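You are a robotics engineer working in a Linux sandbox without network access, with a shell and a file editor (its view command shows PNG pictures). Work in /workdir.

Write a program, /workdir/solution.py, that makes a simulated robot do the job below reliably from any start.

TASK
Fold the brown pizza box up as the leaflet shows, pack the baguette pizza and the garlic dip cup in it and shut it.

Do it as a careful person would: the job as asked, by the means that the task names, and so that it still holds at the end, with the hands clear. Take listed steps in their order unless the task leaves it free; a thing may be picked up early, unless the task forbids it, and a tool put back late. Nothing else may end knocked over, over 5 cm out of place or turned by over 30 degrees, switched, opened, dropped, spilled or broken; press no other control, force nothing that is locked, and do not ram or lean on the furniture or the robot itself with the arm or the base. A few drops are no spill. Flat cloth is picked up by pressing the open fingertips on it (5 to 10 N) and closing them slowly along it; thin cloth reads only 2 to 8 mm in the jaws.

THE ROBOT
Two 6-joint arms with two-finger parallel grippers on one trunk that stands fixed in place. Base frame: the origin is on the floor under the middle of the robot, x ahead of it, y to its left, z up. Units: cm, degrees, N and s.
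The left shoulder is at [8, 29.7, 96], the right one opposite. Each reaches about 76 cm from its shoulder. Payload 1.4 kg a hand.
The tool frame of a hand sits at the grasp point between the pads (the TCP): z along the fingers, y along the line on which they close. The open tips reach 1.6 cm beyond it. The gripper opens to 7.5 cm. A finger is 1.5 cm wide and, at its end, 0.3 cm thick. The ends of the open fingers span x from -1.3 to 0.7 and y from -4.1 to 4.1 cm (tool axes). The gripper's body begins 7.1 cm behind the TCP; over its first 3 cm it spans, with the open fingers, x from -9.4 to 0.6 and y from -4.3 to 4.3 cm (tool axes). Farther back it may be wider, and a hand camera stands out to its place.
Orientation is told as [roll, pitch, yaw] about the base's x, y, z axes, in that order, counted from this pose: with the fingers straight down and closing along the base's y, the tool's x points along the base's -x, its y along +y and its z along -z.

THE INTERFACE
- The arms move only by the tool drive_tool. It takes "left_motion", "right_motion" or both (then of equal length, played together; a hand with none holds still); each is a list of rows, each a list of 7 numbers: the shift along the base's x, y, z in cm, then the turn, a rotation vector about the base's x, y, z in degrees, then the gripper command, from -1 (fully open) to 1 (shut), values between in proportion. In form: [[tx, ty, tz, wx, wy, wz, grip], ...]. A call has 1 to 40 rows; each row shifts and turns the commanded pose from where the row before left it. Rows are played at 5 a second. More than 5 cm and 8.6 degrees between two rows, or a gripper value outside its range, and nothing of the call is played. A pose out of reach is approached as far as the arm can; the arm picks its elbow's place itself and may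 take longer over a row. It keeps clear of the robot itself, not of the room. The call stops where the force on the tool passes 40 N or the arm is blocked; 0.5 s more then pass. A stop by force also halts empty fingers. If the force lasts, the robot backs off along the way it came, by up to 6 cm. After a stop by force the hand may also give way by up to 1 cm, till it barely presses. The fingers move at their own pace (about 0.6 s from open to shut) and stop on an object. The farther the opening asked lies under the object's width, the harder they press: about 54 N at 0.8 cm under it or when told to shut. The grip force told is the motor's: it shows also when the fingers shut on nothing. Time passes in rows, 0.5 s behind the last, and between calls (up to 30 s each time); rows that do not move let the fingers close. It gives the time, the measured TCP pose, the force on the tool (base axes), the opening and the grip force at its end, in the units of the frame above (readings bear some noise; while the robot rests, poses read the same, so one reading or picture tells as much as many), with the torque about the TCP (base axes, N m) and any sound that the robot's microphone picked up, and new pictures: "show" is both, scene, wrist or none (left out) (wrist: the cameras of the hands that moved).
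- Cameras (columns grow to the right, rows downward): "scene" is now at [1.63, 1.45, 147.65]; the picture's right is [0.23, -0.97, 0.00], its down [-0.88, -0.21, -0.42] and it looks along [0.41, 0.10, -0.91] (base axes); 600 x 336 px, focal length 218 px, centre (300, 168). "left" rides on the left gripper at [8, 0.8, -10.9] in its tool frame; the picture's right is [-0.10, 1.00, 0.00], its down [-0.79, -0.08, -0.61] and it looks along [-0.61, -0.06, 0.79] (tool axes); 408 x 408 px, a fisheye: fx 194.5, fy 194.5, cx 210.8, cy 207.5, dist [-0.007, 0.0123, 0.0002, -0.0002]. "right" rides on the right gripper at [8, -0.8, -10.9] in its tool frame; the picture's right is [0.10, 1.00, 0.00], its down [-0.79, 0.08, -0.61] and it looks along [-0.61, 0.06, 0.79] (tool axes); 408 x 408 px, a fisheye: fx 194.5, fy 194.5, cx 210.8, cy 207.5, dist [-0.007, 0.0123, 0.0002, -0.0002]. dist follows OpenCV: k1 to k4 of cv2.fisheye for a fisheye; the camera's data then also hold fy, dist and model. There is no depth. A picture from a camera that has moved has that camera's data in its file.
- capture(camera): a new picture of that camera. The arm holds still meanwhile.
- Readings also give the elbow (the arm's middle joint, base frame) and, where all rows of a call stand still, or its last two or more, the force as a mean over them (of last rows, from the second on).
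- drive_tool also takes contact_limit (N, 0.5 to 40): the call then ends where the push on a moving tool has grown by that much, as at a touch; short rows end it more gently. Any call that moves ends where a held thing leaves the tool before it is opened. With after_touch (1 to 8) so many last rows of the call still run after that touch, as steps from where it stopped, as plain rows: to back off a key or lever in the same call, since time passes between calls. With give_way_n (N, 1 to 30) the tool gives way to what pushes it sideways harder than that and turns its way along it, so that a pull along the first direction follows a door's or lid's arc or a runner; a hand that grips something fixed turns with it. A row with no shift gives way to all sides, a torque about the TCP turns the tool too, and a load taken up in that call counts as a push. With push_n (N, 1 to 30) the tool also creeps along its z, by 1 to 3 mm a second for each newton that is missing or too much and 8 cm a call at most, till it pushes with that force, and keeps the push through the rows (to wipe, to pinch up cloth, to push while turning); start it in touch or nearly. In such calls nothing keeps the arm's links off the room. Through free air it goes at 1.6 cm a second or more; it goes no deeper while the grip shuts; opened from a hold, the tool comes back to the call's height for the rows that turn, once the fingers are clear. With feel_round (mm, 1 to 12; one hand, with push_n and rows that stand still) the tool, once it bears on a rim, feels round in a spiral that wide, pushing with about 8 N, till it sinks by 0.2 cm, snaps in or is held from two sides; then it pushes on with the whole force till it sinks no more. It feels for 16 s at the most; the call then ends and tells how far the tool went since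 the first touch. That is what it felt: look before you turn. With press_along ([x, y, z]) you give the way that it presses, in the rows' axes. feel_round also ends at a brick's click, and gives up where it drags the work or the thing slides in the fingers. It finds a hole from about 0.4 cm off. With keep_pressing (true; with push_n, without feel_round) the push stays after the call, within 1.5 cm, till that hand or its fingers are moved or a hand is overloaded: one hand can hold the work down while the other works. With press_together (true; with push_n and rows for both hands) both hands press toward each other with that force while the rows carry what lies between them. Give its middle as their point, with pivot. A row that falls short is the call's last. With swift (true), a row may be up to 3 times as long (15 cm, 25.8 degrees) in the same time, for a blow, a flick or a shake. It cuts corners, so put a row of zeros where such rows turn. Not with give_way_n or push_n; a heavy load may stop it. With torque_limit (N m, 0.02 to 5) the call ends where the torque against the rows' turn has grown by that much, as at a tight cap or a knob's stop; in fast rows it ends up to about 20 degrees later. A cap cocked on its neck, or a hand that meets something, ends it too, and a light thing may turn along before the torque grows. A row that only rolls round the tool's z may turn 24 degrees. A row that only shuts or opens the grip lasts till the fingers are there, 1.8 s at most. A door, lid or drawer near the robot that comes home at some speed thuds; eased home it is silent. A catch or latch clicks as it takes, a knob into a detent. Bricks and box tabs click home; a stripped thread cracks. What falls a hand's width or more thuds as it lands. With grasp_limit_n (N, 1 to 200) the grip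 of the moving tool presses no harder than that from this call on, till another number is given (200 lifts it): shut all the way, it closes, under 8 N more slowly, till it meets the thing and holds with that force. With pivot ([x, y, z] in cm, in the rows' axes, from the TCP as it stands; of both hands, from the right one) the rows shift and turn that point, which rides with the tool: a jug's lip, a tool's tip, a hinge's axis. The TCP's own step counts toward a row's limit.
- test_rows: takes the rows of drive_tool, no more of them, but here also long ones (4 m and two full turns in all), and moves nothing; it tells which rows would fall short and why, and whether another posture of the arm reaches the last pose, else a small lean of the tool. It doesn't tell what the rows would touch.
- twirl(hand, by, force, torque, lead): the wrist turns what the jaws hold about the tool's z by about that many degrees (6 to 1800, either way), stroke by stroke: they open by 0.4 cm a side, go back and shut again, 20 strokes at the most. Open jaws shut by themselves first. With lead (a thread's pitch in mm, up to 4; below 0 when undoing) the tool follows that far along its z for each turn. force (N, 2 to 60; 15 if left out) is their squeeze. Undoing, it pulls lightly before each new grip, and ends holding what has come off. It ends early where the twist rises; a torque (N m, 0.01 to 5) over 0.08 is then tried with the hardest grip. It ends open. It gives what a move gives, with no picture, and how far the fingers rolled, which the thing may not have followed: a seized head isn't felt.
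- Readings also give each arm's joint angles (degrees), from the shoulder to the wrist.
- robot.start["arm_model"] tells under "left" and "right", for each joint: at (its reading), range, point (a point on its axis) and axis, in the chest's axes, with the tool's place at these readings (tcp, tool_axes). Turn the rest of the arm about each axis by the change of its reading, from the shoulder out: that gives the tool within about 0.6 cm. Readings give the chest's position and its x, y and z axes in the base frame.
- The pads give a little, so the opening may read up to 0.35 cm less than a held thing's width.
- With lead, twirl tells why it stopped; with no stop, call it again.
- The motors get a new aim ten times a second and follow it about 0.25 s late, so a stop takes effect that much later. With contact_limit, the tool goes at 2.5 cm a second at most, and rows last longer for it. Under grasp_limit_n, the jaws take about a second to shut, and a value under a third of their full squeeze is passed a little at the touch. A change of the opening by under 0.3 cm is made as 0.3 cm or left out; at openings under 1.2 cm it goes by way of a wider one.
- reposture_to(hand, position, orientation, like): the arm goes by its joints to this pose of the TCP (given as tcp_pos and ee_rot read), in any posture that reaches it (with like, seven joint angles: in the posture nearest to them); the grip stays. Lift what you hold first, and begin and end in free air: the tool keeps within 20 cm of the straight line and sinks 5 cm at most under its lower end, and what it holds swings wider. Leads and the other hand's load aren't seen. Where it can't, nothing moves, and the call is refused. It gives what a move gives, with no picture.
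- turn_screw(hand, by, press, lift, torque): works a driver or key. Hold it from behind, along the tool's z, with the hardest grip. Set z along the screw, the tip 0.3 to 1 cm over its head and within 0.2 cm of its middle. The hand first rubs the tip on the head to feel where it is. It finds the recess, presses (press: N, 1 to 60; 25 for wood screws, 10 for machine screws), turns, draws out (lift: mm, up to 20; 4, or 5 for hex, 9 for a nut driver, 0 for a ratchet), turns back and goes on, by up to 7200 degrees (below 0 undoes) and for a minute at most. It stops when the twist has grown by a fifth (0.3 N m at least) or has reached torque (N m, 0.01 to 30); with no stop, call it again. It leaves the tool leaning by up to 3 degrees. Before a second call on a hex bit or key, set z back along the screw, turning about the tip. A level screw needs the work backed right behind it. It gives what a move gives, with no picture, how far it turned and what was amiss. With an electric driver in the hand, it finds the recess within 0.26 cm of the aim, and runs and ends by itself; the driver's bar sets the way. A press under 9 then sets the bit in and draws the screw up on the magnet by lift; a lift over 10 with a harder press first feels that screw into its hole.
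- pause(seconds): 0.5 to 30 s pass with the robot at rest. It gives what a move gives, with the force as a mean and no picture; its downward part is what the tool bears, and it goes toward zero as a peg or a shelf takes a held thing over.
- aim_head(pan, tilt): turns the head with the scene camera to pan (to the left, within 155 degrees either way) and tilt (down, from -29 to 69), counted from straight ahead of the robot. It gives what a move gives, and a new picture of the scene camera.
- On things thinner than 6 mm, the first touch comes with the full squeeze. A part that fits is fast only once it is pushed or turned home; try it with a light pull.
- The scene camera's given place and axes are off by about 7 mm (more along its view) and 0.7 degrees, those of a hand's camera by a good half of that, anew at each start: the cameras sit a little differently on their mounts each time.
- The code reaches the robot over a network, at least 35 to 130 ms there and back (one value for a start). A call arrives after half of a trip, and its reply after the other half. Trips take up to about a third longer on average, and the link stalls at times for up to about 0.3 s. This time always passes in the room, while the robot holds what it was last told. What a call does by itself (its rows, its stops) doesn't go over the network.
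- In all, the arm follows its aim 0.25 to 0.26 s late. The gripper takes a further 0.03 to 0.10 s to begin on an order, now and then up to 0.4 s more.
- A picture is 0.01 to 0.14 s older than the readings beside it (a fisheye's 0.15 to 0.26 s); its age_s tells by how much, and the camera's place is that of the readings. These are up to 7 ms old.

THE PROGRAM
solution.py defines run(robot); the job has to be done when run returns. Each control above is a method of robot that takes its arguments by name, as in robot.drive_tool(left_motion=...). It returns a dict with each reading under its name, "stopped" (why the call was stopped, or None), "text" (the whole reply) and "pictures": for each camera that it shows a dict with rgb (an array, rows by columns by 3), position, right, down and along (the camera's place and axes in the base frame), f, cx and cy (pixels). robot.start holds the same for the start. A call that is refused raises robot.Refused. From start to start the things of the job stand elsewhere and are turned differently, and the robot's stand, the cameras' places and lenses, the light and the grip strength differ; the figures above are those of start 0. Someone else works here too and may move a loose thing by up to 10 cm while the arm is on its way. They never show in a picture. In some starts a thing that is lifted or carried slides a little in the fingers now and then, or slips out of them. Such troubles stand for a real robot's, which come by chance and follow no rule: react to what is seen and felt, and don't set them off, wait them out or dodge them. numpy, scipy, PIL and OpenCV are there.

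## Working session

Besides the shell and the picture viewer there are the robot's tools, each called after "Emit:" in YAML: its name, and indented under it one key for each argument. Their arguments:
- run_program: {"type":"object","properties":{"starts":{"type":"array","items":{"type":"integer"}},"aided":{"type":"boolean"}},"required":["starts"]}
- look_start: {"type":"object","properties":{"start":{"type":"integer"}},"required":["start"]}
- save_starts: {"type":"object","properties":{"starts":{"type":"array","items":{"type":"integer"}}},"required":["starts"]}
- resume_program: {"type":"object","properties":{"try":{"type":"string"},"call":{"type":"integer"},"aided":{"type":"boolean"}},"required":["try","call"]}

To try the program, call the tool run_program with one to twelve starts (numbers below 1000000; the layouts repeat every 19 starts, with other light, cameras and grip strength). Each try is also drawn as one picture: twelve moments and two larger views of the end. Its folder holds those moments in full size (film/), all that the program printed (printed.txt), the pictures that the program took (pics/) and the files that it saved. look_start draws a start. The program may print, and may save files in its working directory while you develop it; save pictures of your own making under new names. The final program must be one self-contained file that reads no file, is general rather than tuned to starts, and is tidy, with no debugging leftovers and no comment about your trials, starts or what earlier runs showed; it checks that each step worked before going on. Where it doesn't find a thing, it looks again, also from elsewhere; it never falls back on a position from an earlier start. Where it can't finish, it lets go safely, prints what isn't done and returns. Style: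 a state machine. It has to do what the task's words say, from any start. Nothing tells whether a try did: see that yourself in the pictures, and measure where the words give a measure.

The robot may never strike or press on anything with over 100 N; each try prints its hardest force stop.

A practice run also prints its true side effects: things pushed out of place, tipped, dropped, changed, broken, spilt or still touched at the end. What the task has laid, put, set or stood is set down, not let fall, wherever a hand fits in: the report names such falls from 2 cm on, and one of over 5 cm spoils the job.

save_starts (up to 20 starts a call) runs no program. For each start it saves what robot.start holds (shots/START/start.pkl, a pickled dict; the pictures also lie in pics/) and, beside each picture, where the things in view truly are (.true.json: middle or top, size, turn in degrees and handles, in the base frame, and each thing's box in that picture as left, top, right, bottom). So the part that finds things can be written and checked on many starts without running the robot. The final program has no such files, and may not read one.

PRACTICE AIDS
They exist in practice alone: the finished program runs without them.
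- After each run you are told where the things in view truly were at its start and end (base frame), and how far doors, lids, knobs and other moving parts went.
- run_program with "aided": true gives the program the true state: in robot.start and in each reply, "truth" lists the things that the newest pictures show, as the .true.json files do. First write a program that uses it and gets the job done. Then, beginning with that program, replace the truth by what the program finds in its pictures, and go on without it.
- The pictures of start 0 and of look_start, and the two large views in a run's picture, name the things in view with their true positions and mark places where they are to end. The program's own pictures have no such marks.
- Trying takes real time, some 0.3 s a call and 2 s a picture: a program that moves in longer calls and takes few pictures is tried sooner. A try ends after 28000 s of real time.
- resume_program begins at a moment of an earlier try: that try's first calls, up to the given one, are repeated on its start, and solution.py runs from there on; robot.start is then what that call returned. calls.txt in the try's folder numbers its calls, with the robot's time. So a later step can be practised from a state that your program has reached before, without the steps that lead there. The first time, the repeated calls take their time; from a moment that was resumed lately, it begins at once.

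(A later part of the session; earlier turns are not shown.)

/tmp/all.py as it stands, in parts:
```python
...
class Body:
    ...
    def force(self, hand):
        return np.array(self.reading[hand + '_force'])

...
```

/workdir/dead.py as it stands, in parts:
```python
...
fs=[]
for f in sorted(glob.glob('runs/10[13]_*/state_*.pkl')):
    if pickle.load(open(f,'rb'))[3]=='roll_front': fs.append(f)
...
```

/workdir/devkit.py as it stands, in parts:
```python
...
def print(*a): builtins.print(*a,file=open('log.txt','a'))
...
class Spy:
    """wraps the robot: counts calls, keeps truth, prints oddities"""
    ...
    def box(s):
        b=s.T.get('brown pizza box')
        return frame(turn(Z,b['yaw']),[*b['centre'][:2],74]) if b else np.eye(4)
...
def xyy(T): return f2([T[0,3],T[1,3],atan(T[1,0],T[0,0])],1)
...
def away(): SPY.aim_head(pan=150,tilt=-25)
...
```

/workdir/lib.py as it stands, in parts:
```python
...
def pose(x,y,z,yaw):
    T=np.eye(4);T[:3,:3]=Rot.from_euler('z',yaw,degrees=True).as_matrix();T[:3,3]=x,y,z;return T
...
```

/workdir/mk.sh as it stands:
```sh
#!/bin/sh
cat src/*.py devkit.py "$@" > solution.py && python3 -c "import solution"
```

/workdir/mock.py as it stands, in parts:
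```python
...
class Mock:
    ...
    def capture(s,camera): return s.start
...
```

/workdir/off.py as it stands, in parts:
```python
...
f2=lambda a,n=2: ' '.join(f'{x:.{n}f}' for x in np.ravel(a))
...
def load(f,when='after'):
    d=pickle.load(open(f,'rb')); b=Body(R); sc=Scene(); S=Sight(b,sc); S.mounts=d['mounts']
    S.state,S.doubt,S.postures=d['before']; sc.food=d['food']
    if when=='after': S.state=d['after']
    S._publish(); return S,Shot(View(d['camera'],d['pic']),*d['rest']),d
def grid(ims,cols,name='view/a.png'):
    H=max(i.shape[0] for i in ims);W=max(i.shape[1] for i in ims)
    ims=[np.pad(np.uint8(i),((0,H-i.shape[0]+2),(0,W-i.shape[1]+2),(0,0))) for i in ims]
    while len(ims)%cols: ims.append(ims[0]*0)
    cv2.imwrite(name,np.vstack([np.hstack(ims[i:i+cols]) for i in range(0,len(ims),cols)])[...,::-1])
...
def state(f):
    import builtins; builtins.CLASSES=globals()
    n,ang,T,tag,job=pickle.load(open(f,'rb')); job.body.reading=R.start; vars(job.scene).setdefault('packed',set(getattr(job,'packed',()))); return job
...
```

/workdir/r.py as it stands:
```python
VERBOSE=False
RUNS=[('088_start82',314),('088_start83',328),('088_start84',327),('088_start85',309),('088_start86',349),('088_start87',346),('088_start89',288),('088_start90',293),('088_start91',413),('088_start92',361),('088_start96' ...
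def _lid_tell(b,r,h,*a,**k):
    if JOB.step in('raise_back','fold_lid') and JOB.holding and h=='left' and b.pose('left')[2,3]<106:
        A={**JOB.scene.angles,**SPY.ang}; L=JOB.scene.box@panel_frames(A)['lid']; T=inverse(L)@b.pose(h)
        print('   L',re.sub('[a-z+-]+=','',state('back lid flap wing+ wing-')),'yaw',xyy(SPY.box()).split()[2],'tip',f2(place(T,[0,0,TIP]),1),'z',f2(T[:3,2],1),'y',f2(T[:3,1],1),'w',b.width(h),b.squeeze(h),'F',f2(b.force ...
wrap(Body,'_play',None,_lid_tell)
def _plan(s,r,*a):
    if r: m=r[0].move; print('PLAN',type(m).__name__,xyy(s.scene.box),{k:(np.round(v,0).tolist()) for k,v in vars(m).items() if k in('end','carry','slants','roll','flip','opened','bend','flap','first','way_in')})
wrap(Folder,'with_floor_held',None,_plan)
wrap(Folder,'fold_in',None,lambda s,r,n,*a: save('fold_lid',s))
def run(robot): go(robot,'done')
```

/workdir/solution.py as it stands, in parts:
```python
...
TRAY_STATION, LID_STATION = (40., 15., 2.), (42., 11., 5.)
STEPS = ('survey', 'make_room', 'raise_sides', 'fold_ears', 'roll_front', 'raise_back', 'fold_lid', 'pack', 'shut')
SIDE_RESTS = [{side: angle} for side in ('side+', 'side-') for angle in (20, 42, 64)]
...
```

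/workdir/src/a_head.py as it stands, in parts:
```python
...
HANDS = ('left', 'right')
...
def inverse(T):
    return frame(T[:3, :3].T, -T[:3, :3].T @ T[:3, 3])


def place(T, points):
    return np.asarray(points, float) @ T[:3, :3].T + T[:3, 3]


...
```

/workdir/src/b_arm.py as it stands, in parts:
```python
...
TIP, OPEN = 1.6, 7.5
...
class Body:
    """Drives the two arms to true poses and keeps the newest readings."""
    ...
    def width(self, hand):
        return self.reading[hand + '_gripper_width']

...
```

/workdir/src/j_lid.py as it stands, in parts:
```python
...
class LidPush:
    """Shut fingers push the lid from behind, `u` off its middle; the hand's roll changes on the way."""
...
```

View /workdir/view/a.png

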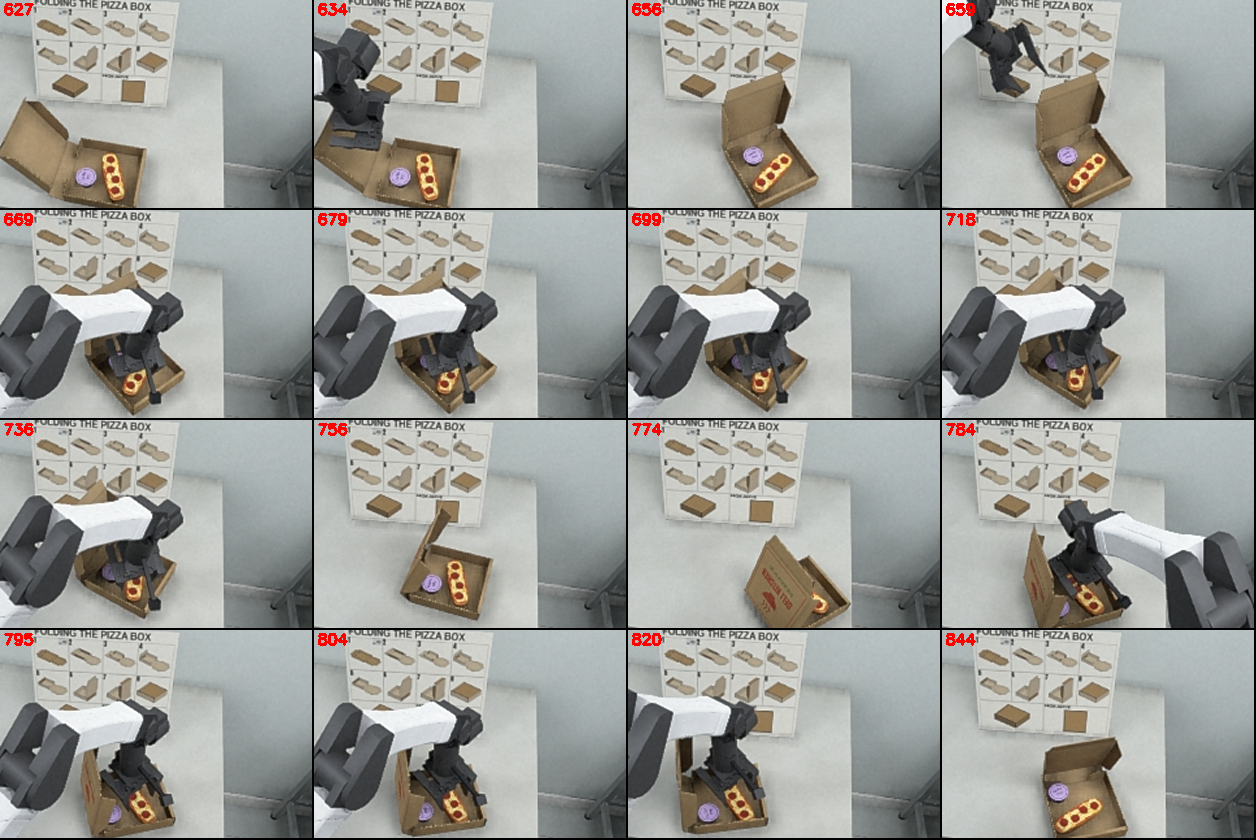

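```bash
cd /workdir; cat > t.py <<'E'
exec(open('off.py').read())
ims=[]
for n in ('629_left','631_left','633_left','636_right','640_left','658_left'):
    im=cv2.imread(f'runs/114_start153/pics/{n}.png')[::-1,::-1,::-1].copy()
    cv2.putText(im,str(n),(3,14),0,.5,(255,0,0),2); ims.append(im)
grid(ims,3)
E
python3 t.py; cat > x1.py <<'E'
def run(robot):
    global SPY
    SPY=Spy(robot); SPY.capture(camera='scene'); SPY.capture(camera='left'); SPY.capture(camera='right')
    print(state(' '.join(SPY.ang)),xyy(SPY.box())); b=Body(SPY)
    for h in HANDS:
        T=inverse(SPY.box())@b.pose(h); print(h,'tip',f2(place(T,[0,0,TIP]),1),'z',f2(T[:3,2]),'w',b.width(h),'F',b.force(h))
    print(robot.start['text'][:300]); away()
E
./mk.sh r.py x1.py
```

```text
(no output)
```

View /workdir/view/a.png

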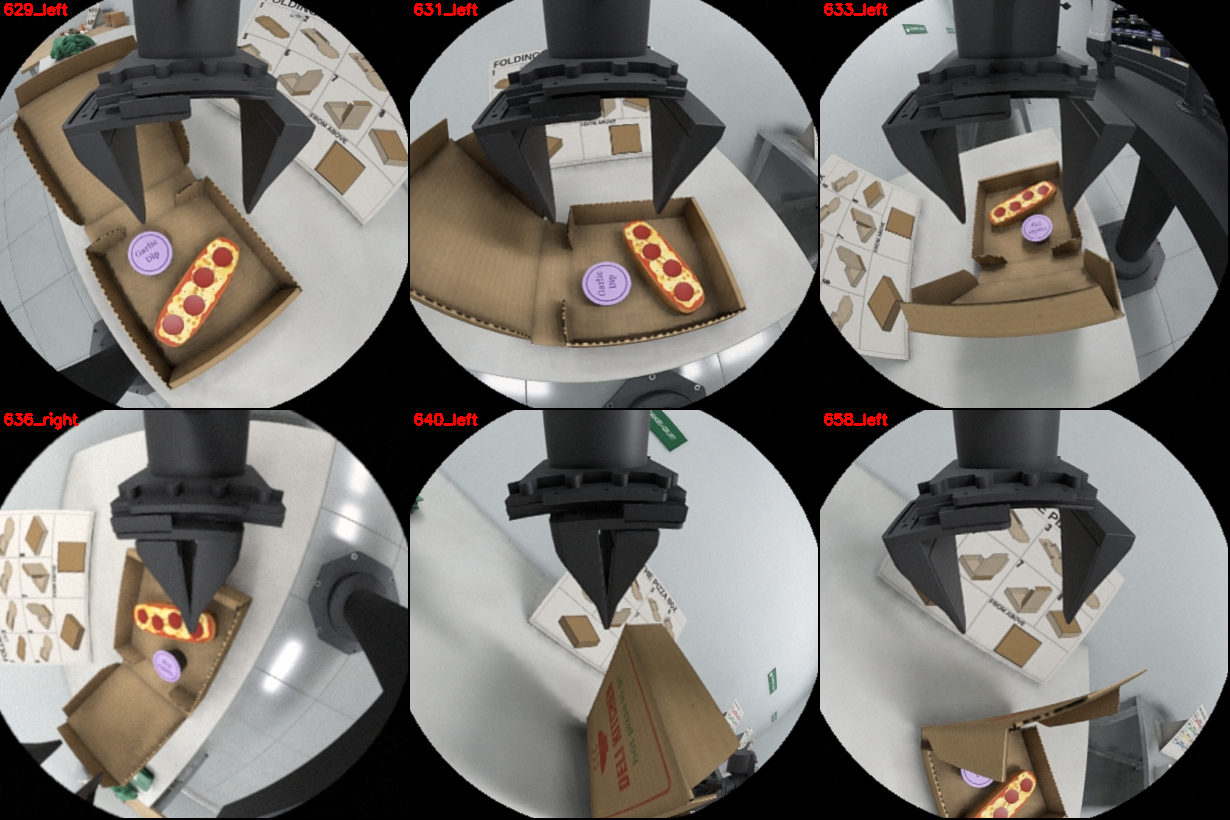

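Emit:
resume_program:
  try: "114_start153"
  call: 601
  aided: true

```text
start 153: the program ran to its end; ended at 1502 s after 4 calls; force stops 1, the hardest at 40 N; side effects: pizza box roll is still touched; picture: runs/115_start153/film.png
truly, at the start (base frame, cm): brown pizza box middle [48.4, 15.7, 74.1], turned -8.0 degrees; baguette pizza middle [40.6, -15.4, 75.3], turned 47.0 degrees; brown pizza box inside top [48.5, 15.9, 74.3], turned -8.0 degrees; garlic dip cup middle [66.9, -14.8, 75.4], turned 3.0 degrees; brown pizza box left lid wing middle [41.6, 40.2, 74.1], turned to 0.0 degrees (shut 90.0, open 0.0); brown pizza box lid flap middle [53.2, 49.1, 74.1], turned to 0.0 degrees (shut 90.0, open 0.0); brown pizza box lid middle [51.7, 38.4, 74.1], turned to 0.0 degrees (shut 90.0, open 0.0); brown pizza box left back ear middle [39.0, 28.8, 74.1], turned to 0.0 degrees (shut 90.0, open 0.0); brown pizza box back wall middle [50.1, 27.3, 74.1], turned to -0.0 degrees (shut 90.0, open 0.0); brown pizza box right lid wing middle [61.9, 37.2, 74.1], turned to 0.0 degrees (shut 90.0, open 0.0); folded green t-shirt middle [54.1, 85.8, 76.9], turned -89.0 degrees; folded green t-shirt middle [54.8, 86.1, 74.9], turned -91.0 degrees; brown pizza box left side middle [37.3, 17.3, 74.1], turned to 0.0 degrees (shut 90.0, open 0.0)
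truly, at the end (base frame, cm): brown pizza box middle [43.0, 10.3, 74.1], turned -2.0 degrees; baguette pizza middle [42.8, 8.3, 75.6], turned 21.0 degrees; brown pizza box inside top [43.0, 10.4, 74.3], turned -2.0 degrees; garlic dip cup middle [40.9, 15.3, 75.7], turned 3.0 degrees; brown pizza box left front ear middle [36.3, 1.2, 76.4], turned to 89.8 degrees (shut 90.0, open 0.0); brown pizza box lid flap middle [43.6, 32.2, 92.9], turned to 64.5 degrees (shut 90.0, open 0.0); brown pizza box wall top middle [42.7, 1.0, 78.5], turned to 80.4 degrees (shut 90.0, open 0.0); brown pizza box inner wall middle [42.7, 1.4, 76.4], turned to 98.5 degrees (shut 90.0, open 0.0); brown pizza box front wall middle [42.7, 0.7, 76.3], turned to 89.5 degrees (shut 90.0, open 0.0); brown pizza box left side middle [33.9, 10.5, 76.3], turned to 88.6 degrees (shut 90.0, open 0.0); brown pizza box lid middle [43.5, 28.4, 83.7], turned to 33.3 degrees (shut 90.0, open 0.0); brown pizza box right lid wing middle [52.1, 26.9, 84.8], turned to 87.7 degrees (shut 90.0, open 0.0); brown pizza box left lid wing middle [34.8, 27.4, 84.8], turned to 88.2 degrees (shut 90.0, open 0.0); brown pizza box left back ear middle [36.6, 19.9, 76.3], turned to 85.2 degrees (shut 90.0, open 0.0); brown pizza box right side middle [52.1, 10.0, 76.3], turned to 88.6 degrees (shut 90.0, open 0.0); brown pizza box back wall middle [43.3, 21.8, 75.1], turned to 25.2 degrees (shut 90.0, open 0.0)
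truly, parts that move: brown pizza box left lid wing turns from 90 (shut) to 0 (open) degrees: 0 at the start, 0 to 149.1 on the way, 88.2 at the end; brown pizza box lid flap turns from 90 (shut) to 0 (open) degrees: 0 at the start, -7.2 to 121 on the way, 64.5 at the end; brown pizza box lid turns from 90 (shut) to 0 (open) degrees: 0 at the start, -0.2 to 66.2 on the way, 33.3 at the end; brown pizza box left back ear turns from 90 (shut) to 0 (open) degrees: 0 at the start, -28 to 172 on the way, 85.2 at the end; brown pizza box back wall turns from 90 (shut) to 0 (open) degrees: -0 at the start, -0 to 37.5 on the way, 25.2 at the end; brown pizza box right lid wing turns from 90 (shut) to 0 (open) degrees: 0 at the start, 0 to 148.3 on the way, 87.7 at the end; brown pizza box left side turns from 90 (shut) to 0 (open) degrees: 0 at the start, 0 to 146.8 on the way, 88.6 at the end; brown pizza box right back ear turns from 90 (shut) to 0 (open) degrees: 0 at the start, -27.9 to 158.3 on the way, 87.2 at the end
```

```bash
cd /workdir; cat runs/115*/log.txt | cut -c1-250; cp old/solution_114.py solution.py
```

```text
#3 fear-=90 flap=64 top=80 inner=98 front=90 side-=89 lid=33 fear+=90 wing+=88 wing-=88 bear-=85 side+=89 back=25 43.0 10.3 -2.0
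left tip 3.0 26.2 16.8 z 0.43 -0.70 -0.56 w 0.0 F [0.3 0.  0.4]
right tip -8.6 -8.2 4.9 z -0.00 0.86 -0.51 w 0.0 F [-1.5 -1.4 13.9]
taken
```

```bash
cd /workdir; cat > t.py <<'E'
import glob,re
for L in sorted(glob.glob('runs/*/log.txt')):
    if int(L[5:8])<89: continue
    s=open(L).read()
    for m in re.finditer(r'PLAN LidPush.*\n((?:(?!PLAN|===).*\n)*)',s):
        rows=[l.split() for l in m[1].split('\n') if l.startswith('   L')]
        if not rows: continue
        r=max(rows,key=lambda r:int(r[2])+int(r[3])); ears=re.findall(r'bear[+-]=\d+',s[:m.start()])
        print(L[5:-8],r[1],'max',r[2],r[3],'rest',rows[-1][2],rows[-1][3],'F',*r[-3:],end=' | ')
    if 'LidPush' in s: print()
E
python3 t.py | cut -c1-150
```

```text
092_start89 #350 max 13 11 rest 13 11 F -0 -1 -1 | 092_start89 #364 max 80 29 rest 33 12 F -1 1 0 | 
096_start89 #350 max 10 14 rest 10 14 F 0 -0 0 | 096_start89 #364 max 89 38 rest 39 17 F -2 -0 1 | 
098_start82 #379 max 91 39 rest 43 18 F -0 1 1 | 
100_start119 #444 max 91 38 rest 43 18 F -0 1 0 | 
100_start120 #513 max 91 39 rest 43 18 F 0 1 2 | 
100_start121 #401 max 91 39 rest 43 18 F -1 0 2 | 
100_start122 #404 max 91 38 rest 43 18 F -1 1 2 | 
100_start123 #401 max 91 39 rest 43 18 F -1 0 1 | 
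100_start124 #414 max 7 11 rest 6 11 F 0 2 1 | 100_start124 #426 max 2 11 rest 4 8 F -1 5 2 | 100_start124 #471 max 21 117 rest 4 45 F -2 2 1 | 
100_start125 #486 max 91 38 rest 43 18 F -0 0 0 | 
100_start126 #438 max 91 38 rest 43 18 F -1 0 0 | 
100_start127 #363 max 14 123 rest 6 41 F 0 -0 2 | 
100_start128 #411 max 9 126 rest 4 42 F 0 -1 3 | 
100_start129 #506 max 10 10 rest 10 10 F -2 -2 0 | 100_start129 #520 max 91 39 rest 43 18 F -0 0 0 | 
100_start130 #396 max 22 115 rest 12 36 F -0 -0 3 | 
101_start124 #456 max 91 38 rest 43 18 F -0 1 2 | 
101_start125 #499 max 91 38 rest 43 18 F -1 0 1 | 
101_start127 #407 max 91 38 rest 43 18 F 0 1 1 | 
101_start128 #473 max 91 37 rest 43 17 F -0 -0 2 | 
101_start129 #439 max 91 38 rest 43 18 F 0 0 0 | 
101_start130 #372 max 91 39 rest 43 18 F -0 0 1 | 
101_start131 #389 max 91 37 rest 43 17 F 0 -0 2 | 
101_start132 #516 max 91 38 rest 43 18 F -0 -0 1 | 
101_start133 #381 max 91 38 rest 43 18 F -0 0 2 | 
101_start134 #459 max 91 40 rest 43 19 F -1 2 1 | 
101_start135 #395 max 91 38 rest 43 18 F -1 0 2 | 
101_start136 #561 max 91 40 rest 43 19 F -0 1 0 | 
112_start1057 #583 max 91 38 rest 43 18 F -0 1 1 | 
112_start1059 #385 max 91 38 rest 43 18 F -1 0 0 | 
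112_start1128 #399 max 91 40 rest 43 19 F -0 0 1 | 
112_start147 #447 max 91 39 rest 43 19 F -0 0 1 | 
112_start24 #477 max 91 38 rest 43 17 F -1 2 0 | 
112_start25 #419 max 91 40 rest 43 19 F 0 0 0 | 
```

```bash
cd /workdir; diff runs/100_start127/solution.py runs/101_start127/solution.py | grep '^[<>]' | cut -c1-170 | head -40; cat > t.py <<'E'
exec(open('off.py').read())
import builtins; builtins.CLASSES=globals()
for d in sorted(glob.glob('runs/10[01]_*')+glob.glob('runs/112*')):
    fs=sorted(glob.glob(d+'/state_*.pkl'),key=lambda f:int(f.split('_')[-1][:-4])); out=[]; seen=set()
    for f in fs:
        n,a,T,tag,job=pickle.load(open(f,'rb'))
        if tag in('raise_back','fold_lid','shut') and tag not in seen:
            seen.add(tag); e=job.scene.angles; out.append(f"{tag[:5]} ears {a['bear+']:.0f} {a['bear-']:.0f} (est {e['bear+']:.0f} {e['bear-']:.0f}) sides {a['side+']:.0f} {a['side-']:.0f}"+(f" back {a['back']:.0f} lid {a['lid']:.0f}" if tag!='raise_back' else ''))
    print(d[5:].replace('start',''),' | '.join(o.split('(')[0]+o.split(')')[1] if i else o for i,o in enumerate(out)))
E
python3 t.py
```

```text
<                 high[2], high[3] = max(high[2], FORE_BEND + 12), np.clip(high[3], -85, 85)
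>                 high[2] = max(high[2], FORE_BEND + 12)
>                 asked = self.body.arms[hand].command(links_of(hand, high).tool)[3]
>                 high[3] += np.clip(asked, -85, 85) - asked
>         self.beyond = 5 + 4 * max(cos(self.first + scene.angles['flap']), 0)  # the fingers come down clear of the flap's edge
<         return self.goal(self.first, aside=5, lift=2)
>         return self.goal(self.first, aside=self.beyond, lift=2)
<         return [self.goal(self.first, aside=4), *[self.goal(opened) for opened in np.linspace(self.end, 60, 4)]]
>         return [self.pushing()[0], self.hover(), *[self.goal(opened) for opened in np.linspace(self.end, 60, 4)]]
<         self.radius = 1.3 if end < 120 else 1.6 + self.DEPTH * sin(max(*slants, 22))
>         self.radius = 1.3 if end < 120 else 1.6 + self.DEPTH * sin(slants[0])
>             if scene.opened() > 38:
>                 break
<             if isinstance(move, LidPush) and scene.opened() > LidShut.LOWEST:
<                 return
<         raise Setback('the lid does not stay up')
>         if scene.opened() <= 38 or scene.angles['back'] < 23:
>             raise Setback('the back wall does not stay up')
<                      [(-side, goal, slants) for slants in ((22, 22), (22, 14), (35, 14), (0, 22))])
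>                      [(-side, goal, slants) for slants in ((22, 22), (22, 14), (35, 14), (10, 22))])
< LID_RESTS = [dict(zip(LID, angles)) for angles in ((10, 12), (34, 13), (43, 25), (45, 48), (58, 58), (82, 56), (88, 75))]
> LID_RESTS = [dict(zip(LID, angles))
>              for angles in ((10, 12), (34, 13), (43, 25), (45, 48), (58, 58), (82, 56), (88, 75), (40, 120))]
100_119 raise ears 93 91 (est 92 89) sides 89 89 | fold_ ears 93 91  sides 89 89 back 43 lid 18 | shut ears 93 91  sides 89 89 back 37 lid 10
100_120 raise ears 90 95 (est 89 93) sides 89 89 | fold_ ears 90 95  sides 89 89 back 43 lid 18 | shut ears 90 95  sides 89 89 back 37 lid 12
100_121 raise ears 91 93 (est 90 91) sides 89 89 | fold_ ears 90 93  sides 89 89 back 43 lid 18 | shut ears 90 93  sides 89 89 back 36 lid 6
100_122 raise ears 86 93 (est 85 90) sides 89 90 | fold_ ears 87 93  sides 89 90 back 43 lid 18 | shut ears 86 93  sides 89 90 back 28 lid 15
100_123 raise ears 91 91 (est 90 88) sides 90 89 | fold_ ears 91 90  sides 90 89 back 43 lid 18 | shut ears 91 90  sides 90 89 back 37 lid 9
100_124 raise ears 89 92 (est 87 91) sides 89 89 | fold_ ears 89 92  sides 89 89 back 4 lid 47 | shut ears 89 92  sides 89 89 back 3 lid 47
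100_125 raise ears 84 95 (est 82 93) sides 90 90 | fold_ ears 86 95  sides 90 90 back 43 lid 18 | shut ears 84 95  sides 90 90 back 12 lid 14
100_126 raise ears 89 96 (est 87 95) sides 89 89 | fold_ ears 90 95  sides 89 89 back 43 lid 18 | shut ears 89 95  sides 89 89 back 36 lid 16
100_127 raise ears 90 94 (est 90 93) sides 89 89 | fold_ ears 90 94  sides 89 89 back 5 lid 46 | shut ears 90 94  sides 89 89 back 3 lid 44
100_128 raise ears 90 90 (est 89 87) sides 89 89 | fold_ ears 90 90  sides 89 89 back 2 lid 47 | shut ears 87 90  sides 89 89 back 4 lid 48
100_129 raise ears 92 95 (est 91 92) sides 90 89 | fold_ ears 92 95  sides 90 89 back 43 lid 18 | shut ears 92 95  sides 90 89 back 39 lid 18
100_130 raise ears 83 96 (est 80 95) sides 89 89 | fold_ ears 83 95  sides 89 89 back 8 lid 42 | shut ears 83 95  sides 89 89 back 4 lid 50
101_124 raise ears 87 93 (est 85 91) sides 89 89 | fold_ ears 87 93  sides 89 89 back 43 lid 18 | shut ears 87 93  sides 89 89 back 38 lid 17
101_125 raise ears 92 88 (est 91 86) sides 90 89 | fold_ ears 92 89  sides 90 89 back 43 lid 18 | shut ears 92 88  sides 90 89 back 23 lid 15
101_127 raise ears 93 95 (est 91 93) sides 89 89 | fold_ ears 93 95  sides 89 89 back 43 lid 18 | shut ears 93 95  sides 89 89 back 37 lid 8
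101_128 raise ears 89 93 (est 87 91) sides 89 89 | fold_ ears 89 93  sides 89 89 back 43 lid 17 | shut ears 82 93  sides 89 89 back 27 lid 6
101_129 raise ears 95 92 (est 94 89) sides 90 89 | fold_ ears 95 91  sides 90 89 back 43 lid 18 | shut ears 95 91  sides 89 89 back 37 lid 8
101_130 raise ears 85 95 (est 83 93) sides 90 89 | fold_ ears 86 95  sides 90 89 back 43 lid 18 | shut ears 85 95  sides 90 89 back 37 lid 9
101_131 raise ears 92 94 (est 90 91) sides 89 89 | fold_ ears 91 94  sides 89 89 back 43 lid 17 | shut ears 91 94  sides 89 89 back 39 lid 17
101_132 raise ears 88 95 (est 85 92) sides 89 89 | fold_ ears 88 95  sides 89 89 back 43 lid 18 | shut ears 88 95  sides 89 89 back 37 lid 14
101_133 raise ears 86 93 (est 84 92) sides 89 89 | fold_ ears 86 93  sides 89 89 back 43 lid 18 | shut ears 86 93  sides 89 89 back 38 lid 8
101_134 raise ears 88 92 (est 87 89) sides 89 90 | fold_ ears 88 92  sides 89 90 back 43 lid 19 | shut ears 88 92  sides 89 90 back 39 lid 18
101_135 raise ears 87 93 (est 87 90) sides 90 89 | fold_ ears 88 93  sides 90 89 back 43 lid 18 | shut ears 88 93  sides 90 89 back 34 lid 7
101_136 raise ears 90 93 (est 89 90) sides 89 91 | fold_ ears 90 93  sides 89 90 back 43 lid 19 | shut ears 90 92  sides 89 90 back 36 lid 16
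112_1057 raise ears 92 93 (est 90 92) sides 90 90 | fold_ ears 92 92  sides 90 90 back 43 lid 18 | shut ears 92 92  sides 90 90 back 37 lid 12
112_1059 raise ears 90 89 (est 88 86) sides 89 89 | fold_ ears 90 89  sides 89 89 back 43 lid 18 | shut ears 90 89  sides 89 89 back 27 lid 5
112_1128 raise ears 90 94 (est 89 92) sides 90 89 | fold_ ears 90 94  sides 90 89 back 43 lid 19 | shut ears 90 94  sides 90 89 back 38 lid 12
112_147 raise ears 92 88 (est 90 84) sides 89 89 | fold_ ears 92 88  sides 89 89 back 43 lid 19 | shut ears 92 88  sides 89 89 back 36 lid 14
112_24 raise ears 94 90 (est 91 87) sides 89 89 | fold_ ears 94 90  sides 89 89 back 43 lid 17 | shut ears 94 90  sides 89 89 back 39 lid 16
112_25 raise ears 85 95 (est 84 92) sides 90 89 | fold_ ears 86 94  sides 90 89 back 43 lid 19 | shut ears 85 94  sides 90 89 back 37 lid 14
```

```bash
cd /workdir && ls && wc -l src/*.py
```

```text
L
M
S
W
armerr.pkl
cal.pkl
cal1.py
cal2.py
cal3.py
cal4.py
crop.py
dead.py
dev.py
devkit.py
e.py
e1.py
ed.py
errors.pkl
expo.py
final.py
fmap.py
fmap2.py
foodtest.py
foodtest2.py
fuzz.py
fuzz2.py
g.py
kin.py
lib.py
mk.sh
mock.py
mock2.py
model.py
off.py
old
pics
plan
plan_dev.py
r.py
runs
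same.py
sheet.py
shots
solution.py
src
st.py
start0
t.py
t2.py
unused.py
view
vis_dev.py
x.py
x1.py
x2.py
x3.py
    77 src/a_head.py
   241 src/b_arm.py
   154 src/c_box.py
   382 src/d_sight.py
   125 src/e_bench.py
   267 src/f_moves.py
   114 src/g_fold.py
    66 src/h_ears.py
   103 src/i_front.py
   232 src/j_lid.py
    53 src/k_food.py
   116 src/l_layout.py
   360 src/m_work.py
   366 src/n_folder.py
   149 src/p_job.py
  2805 total
```

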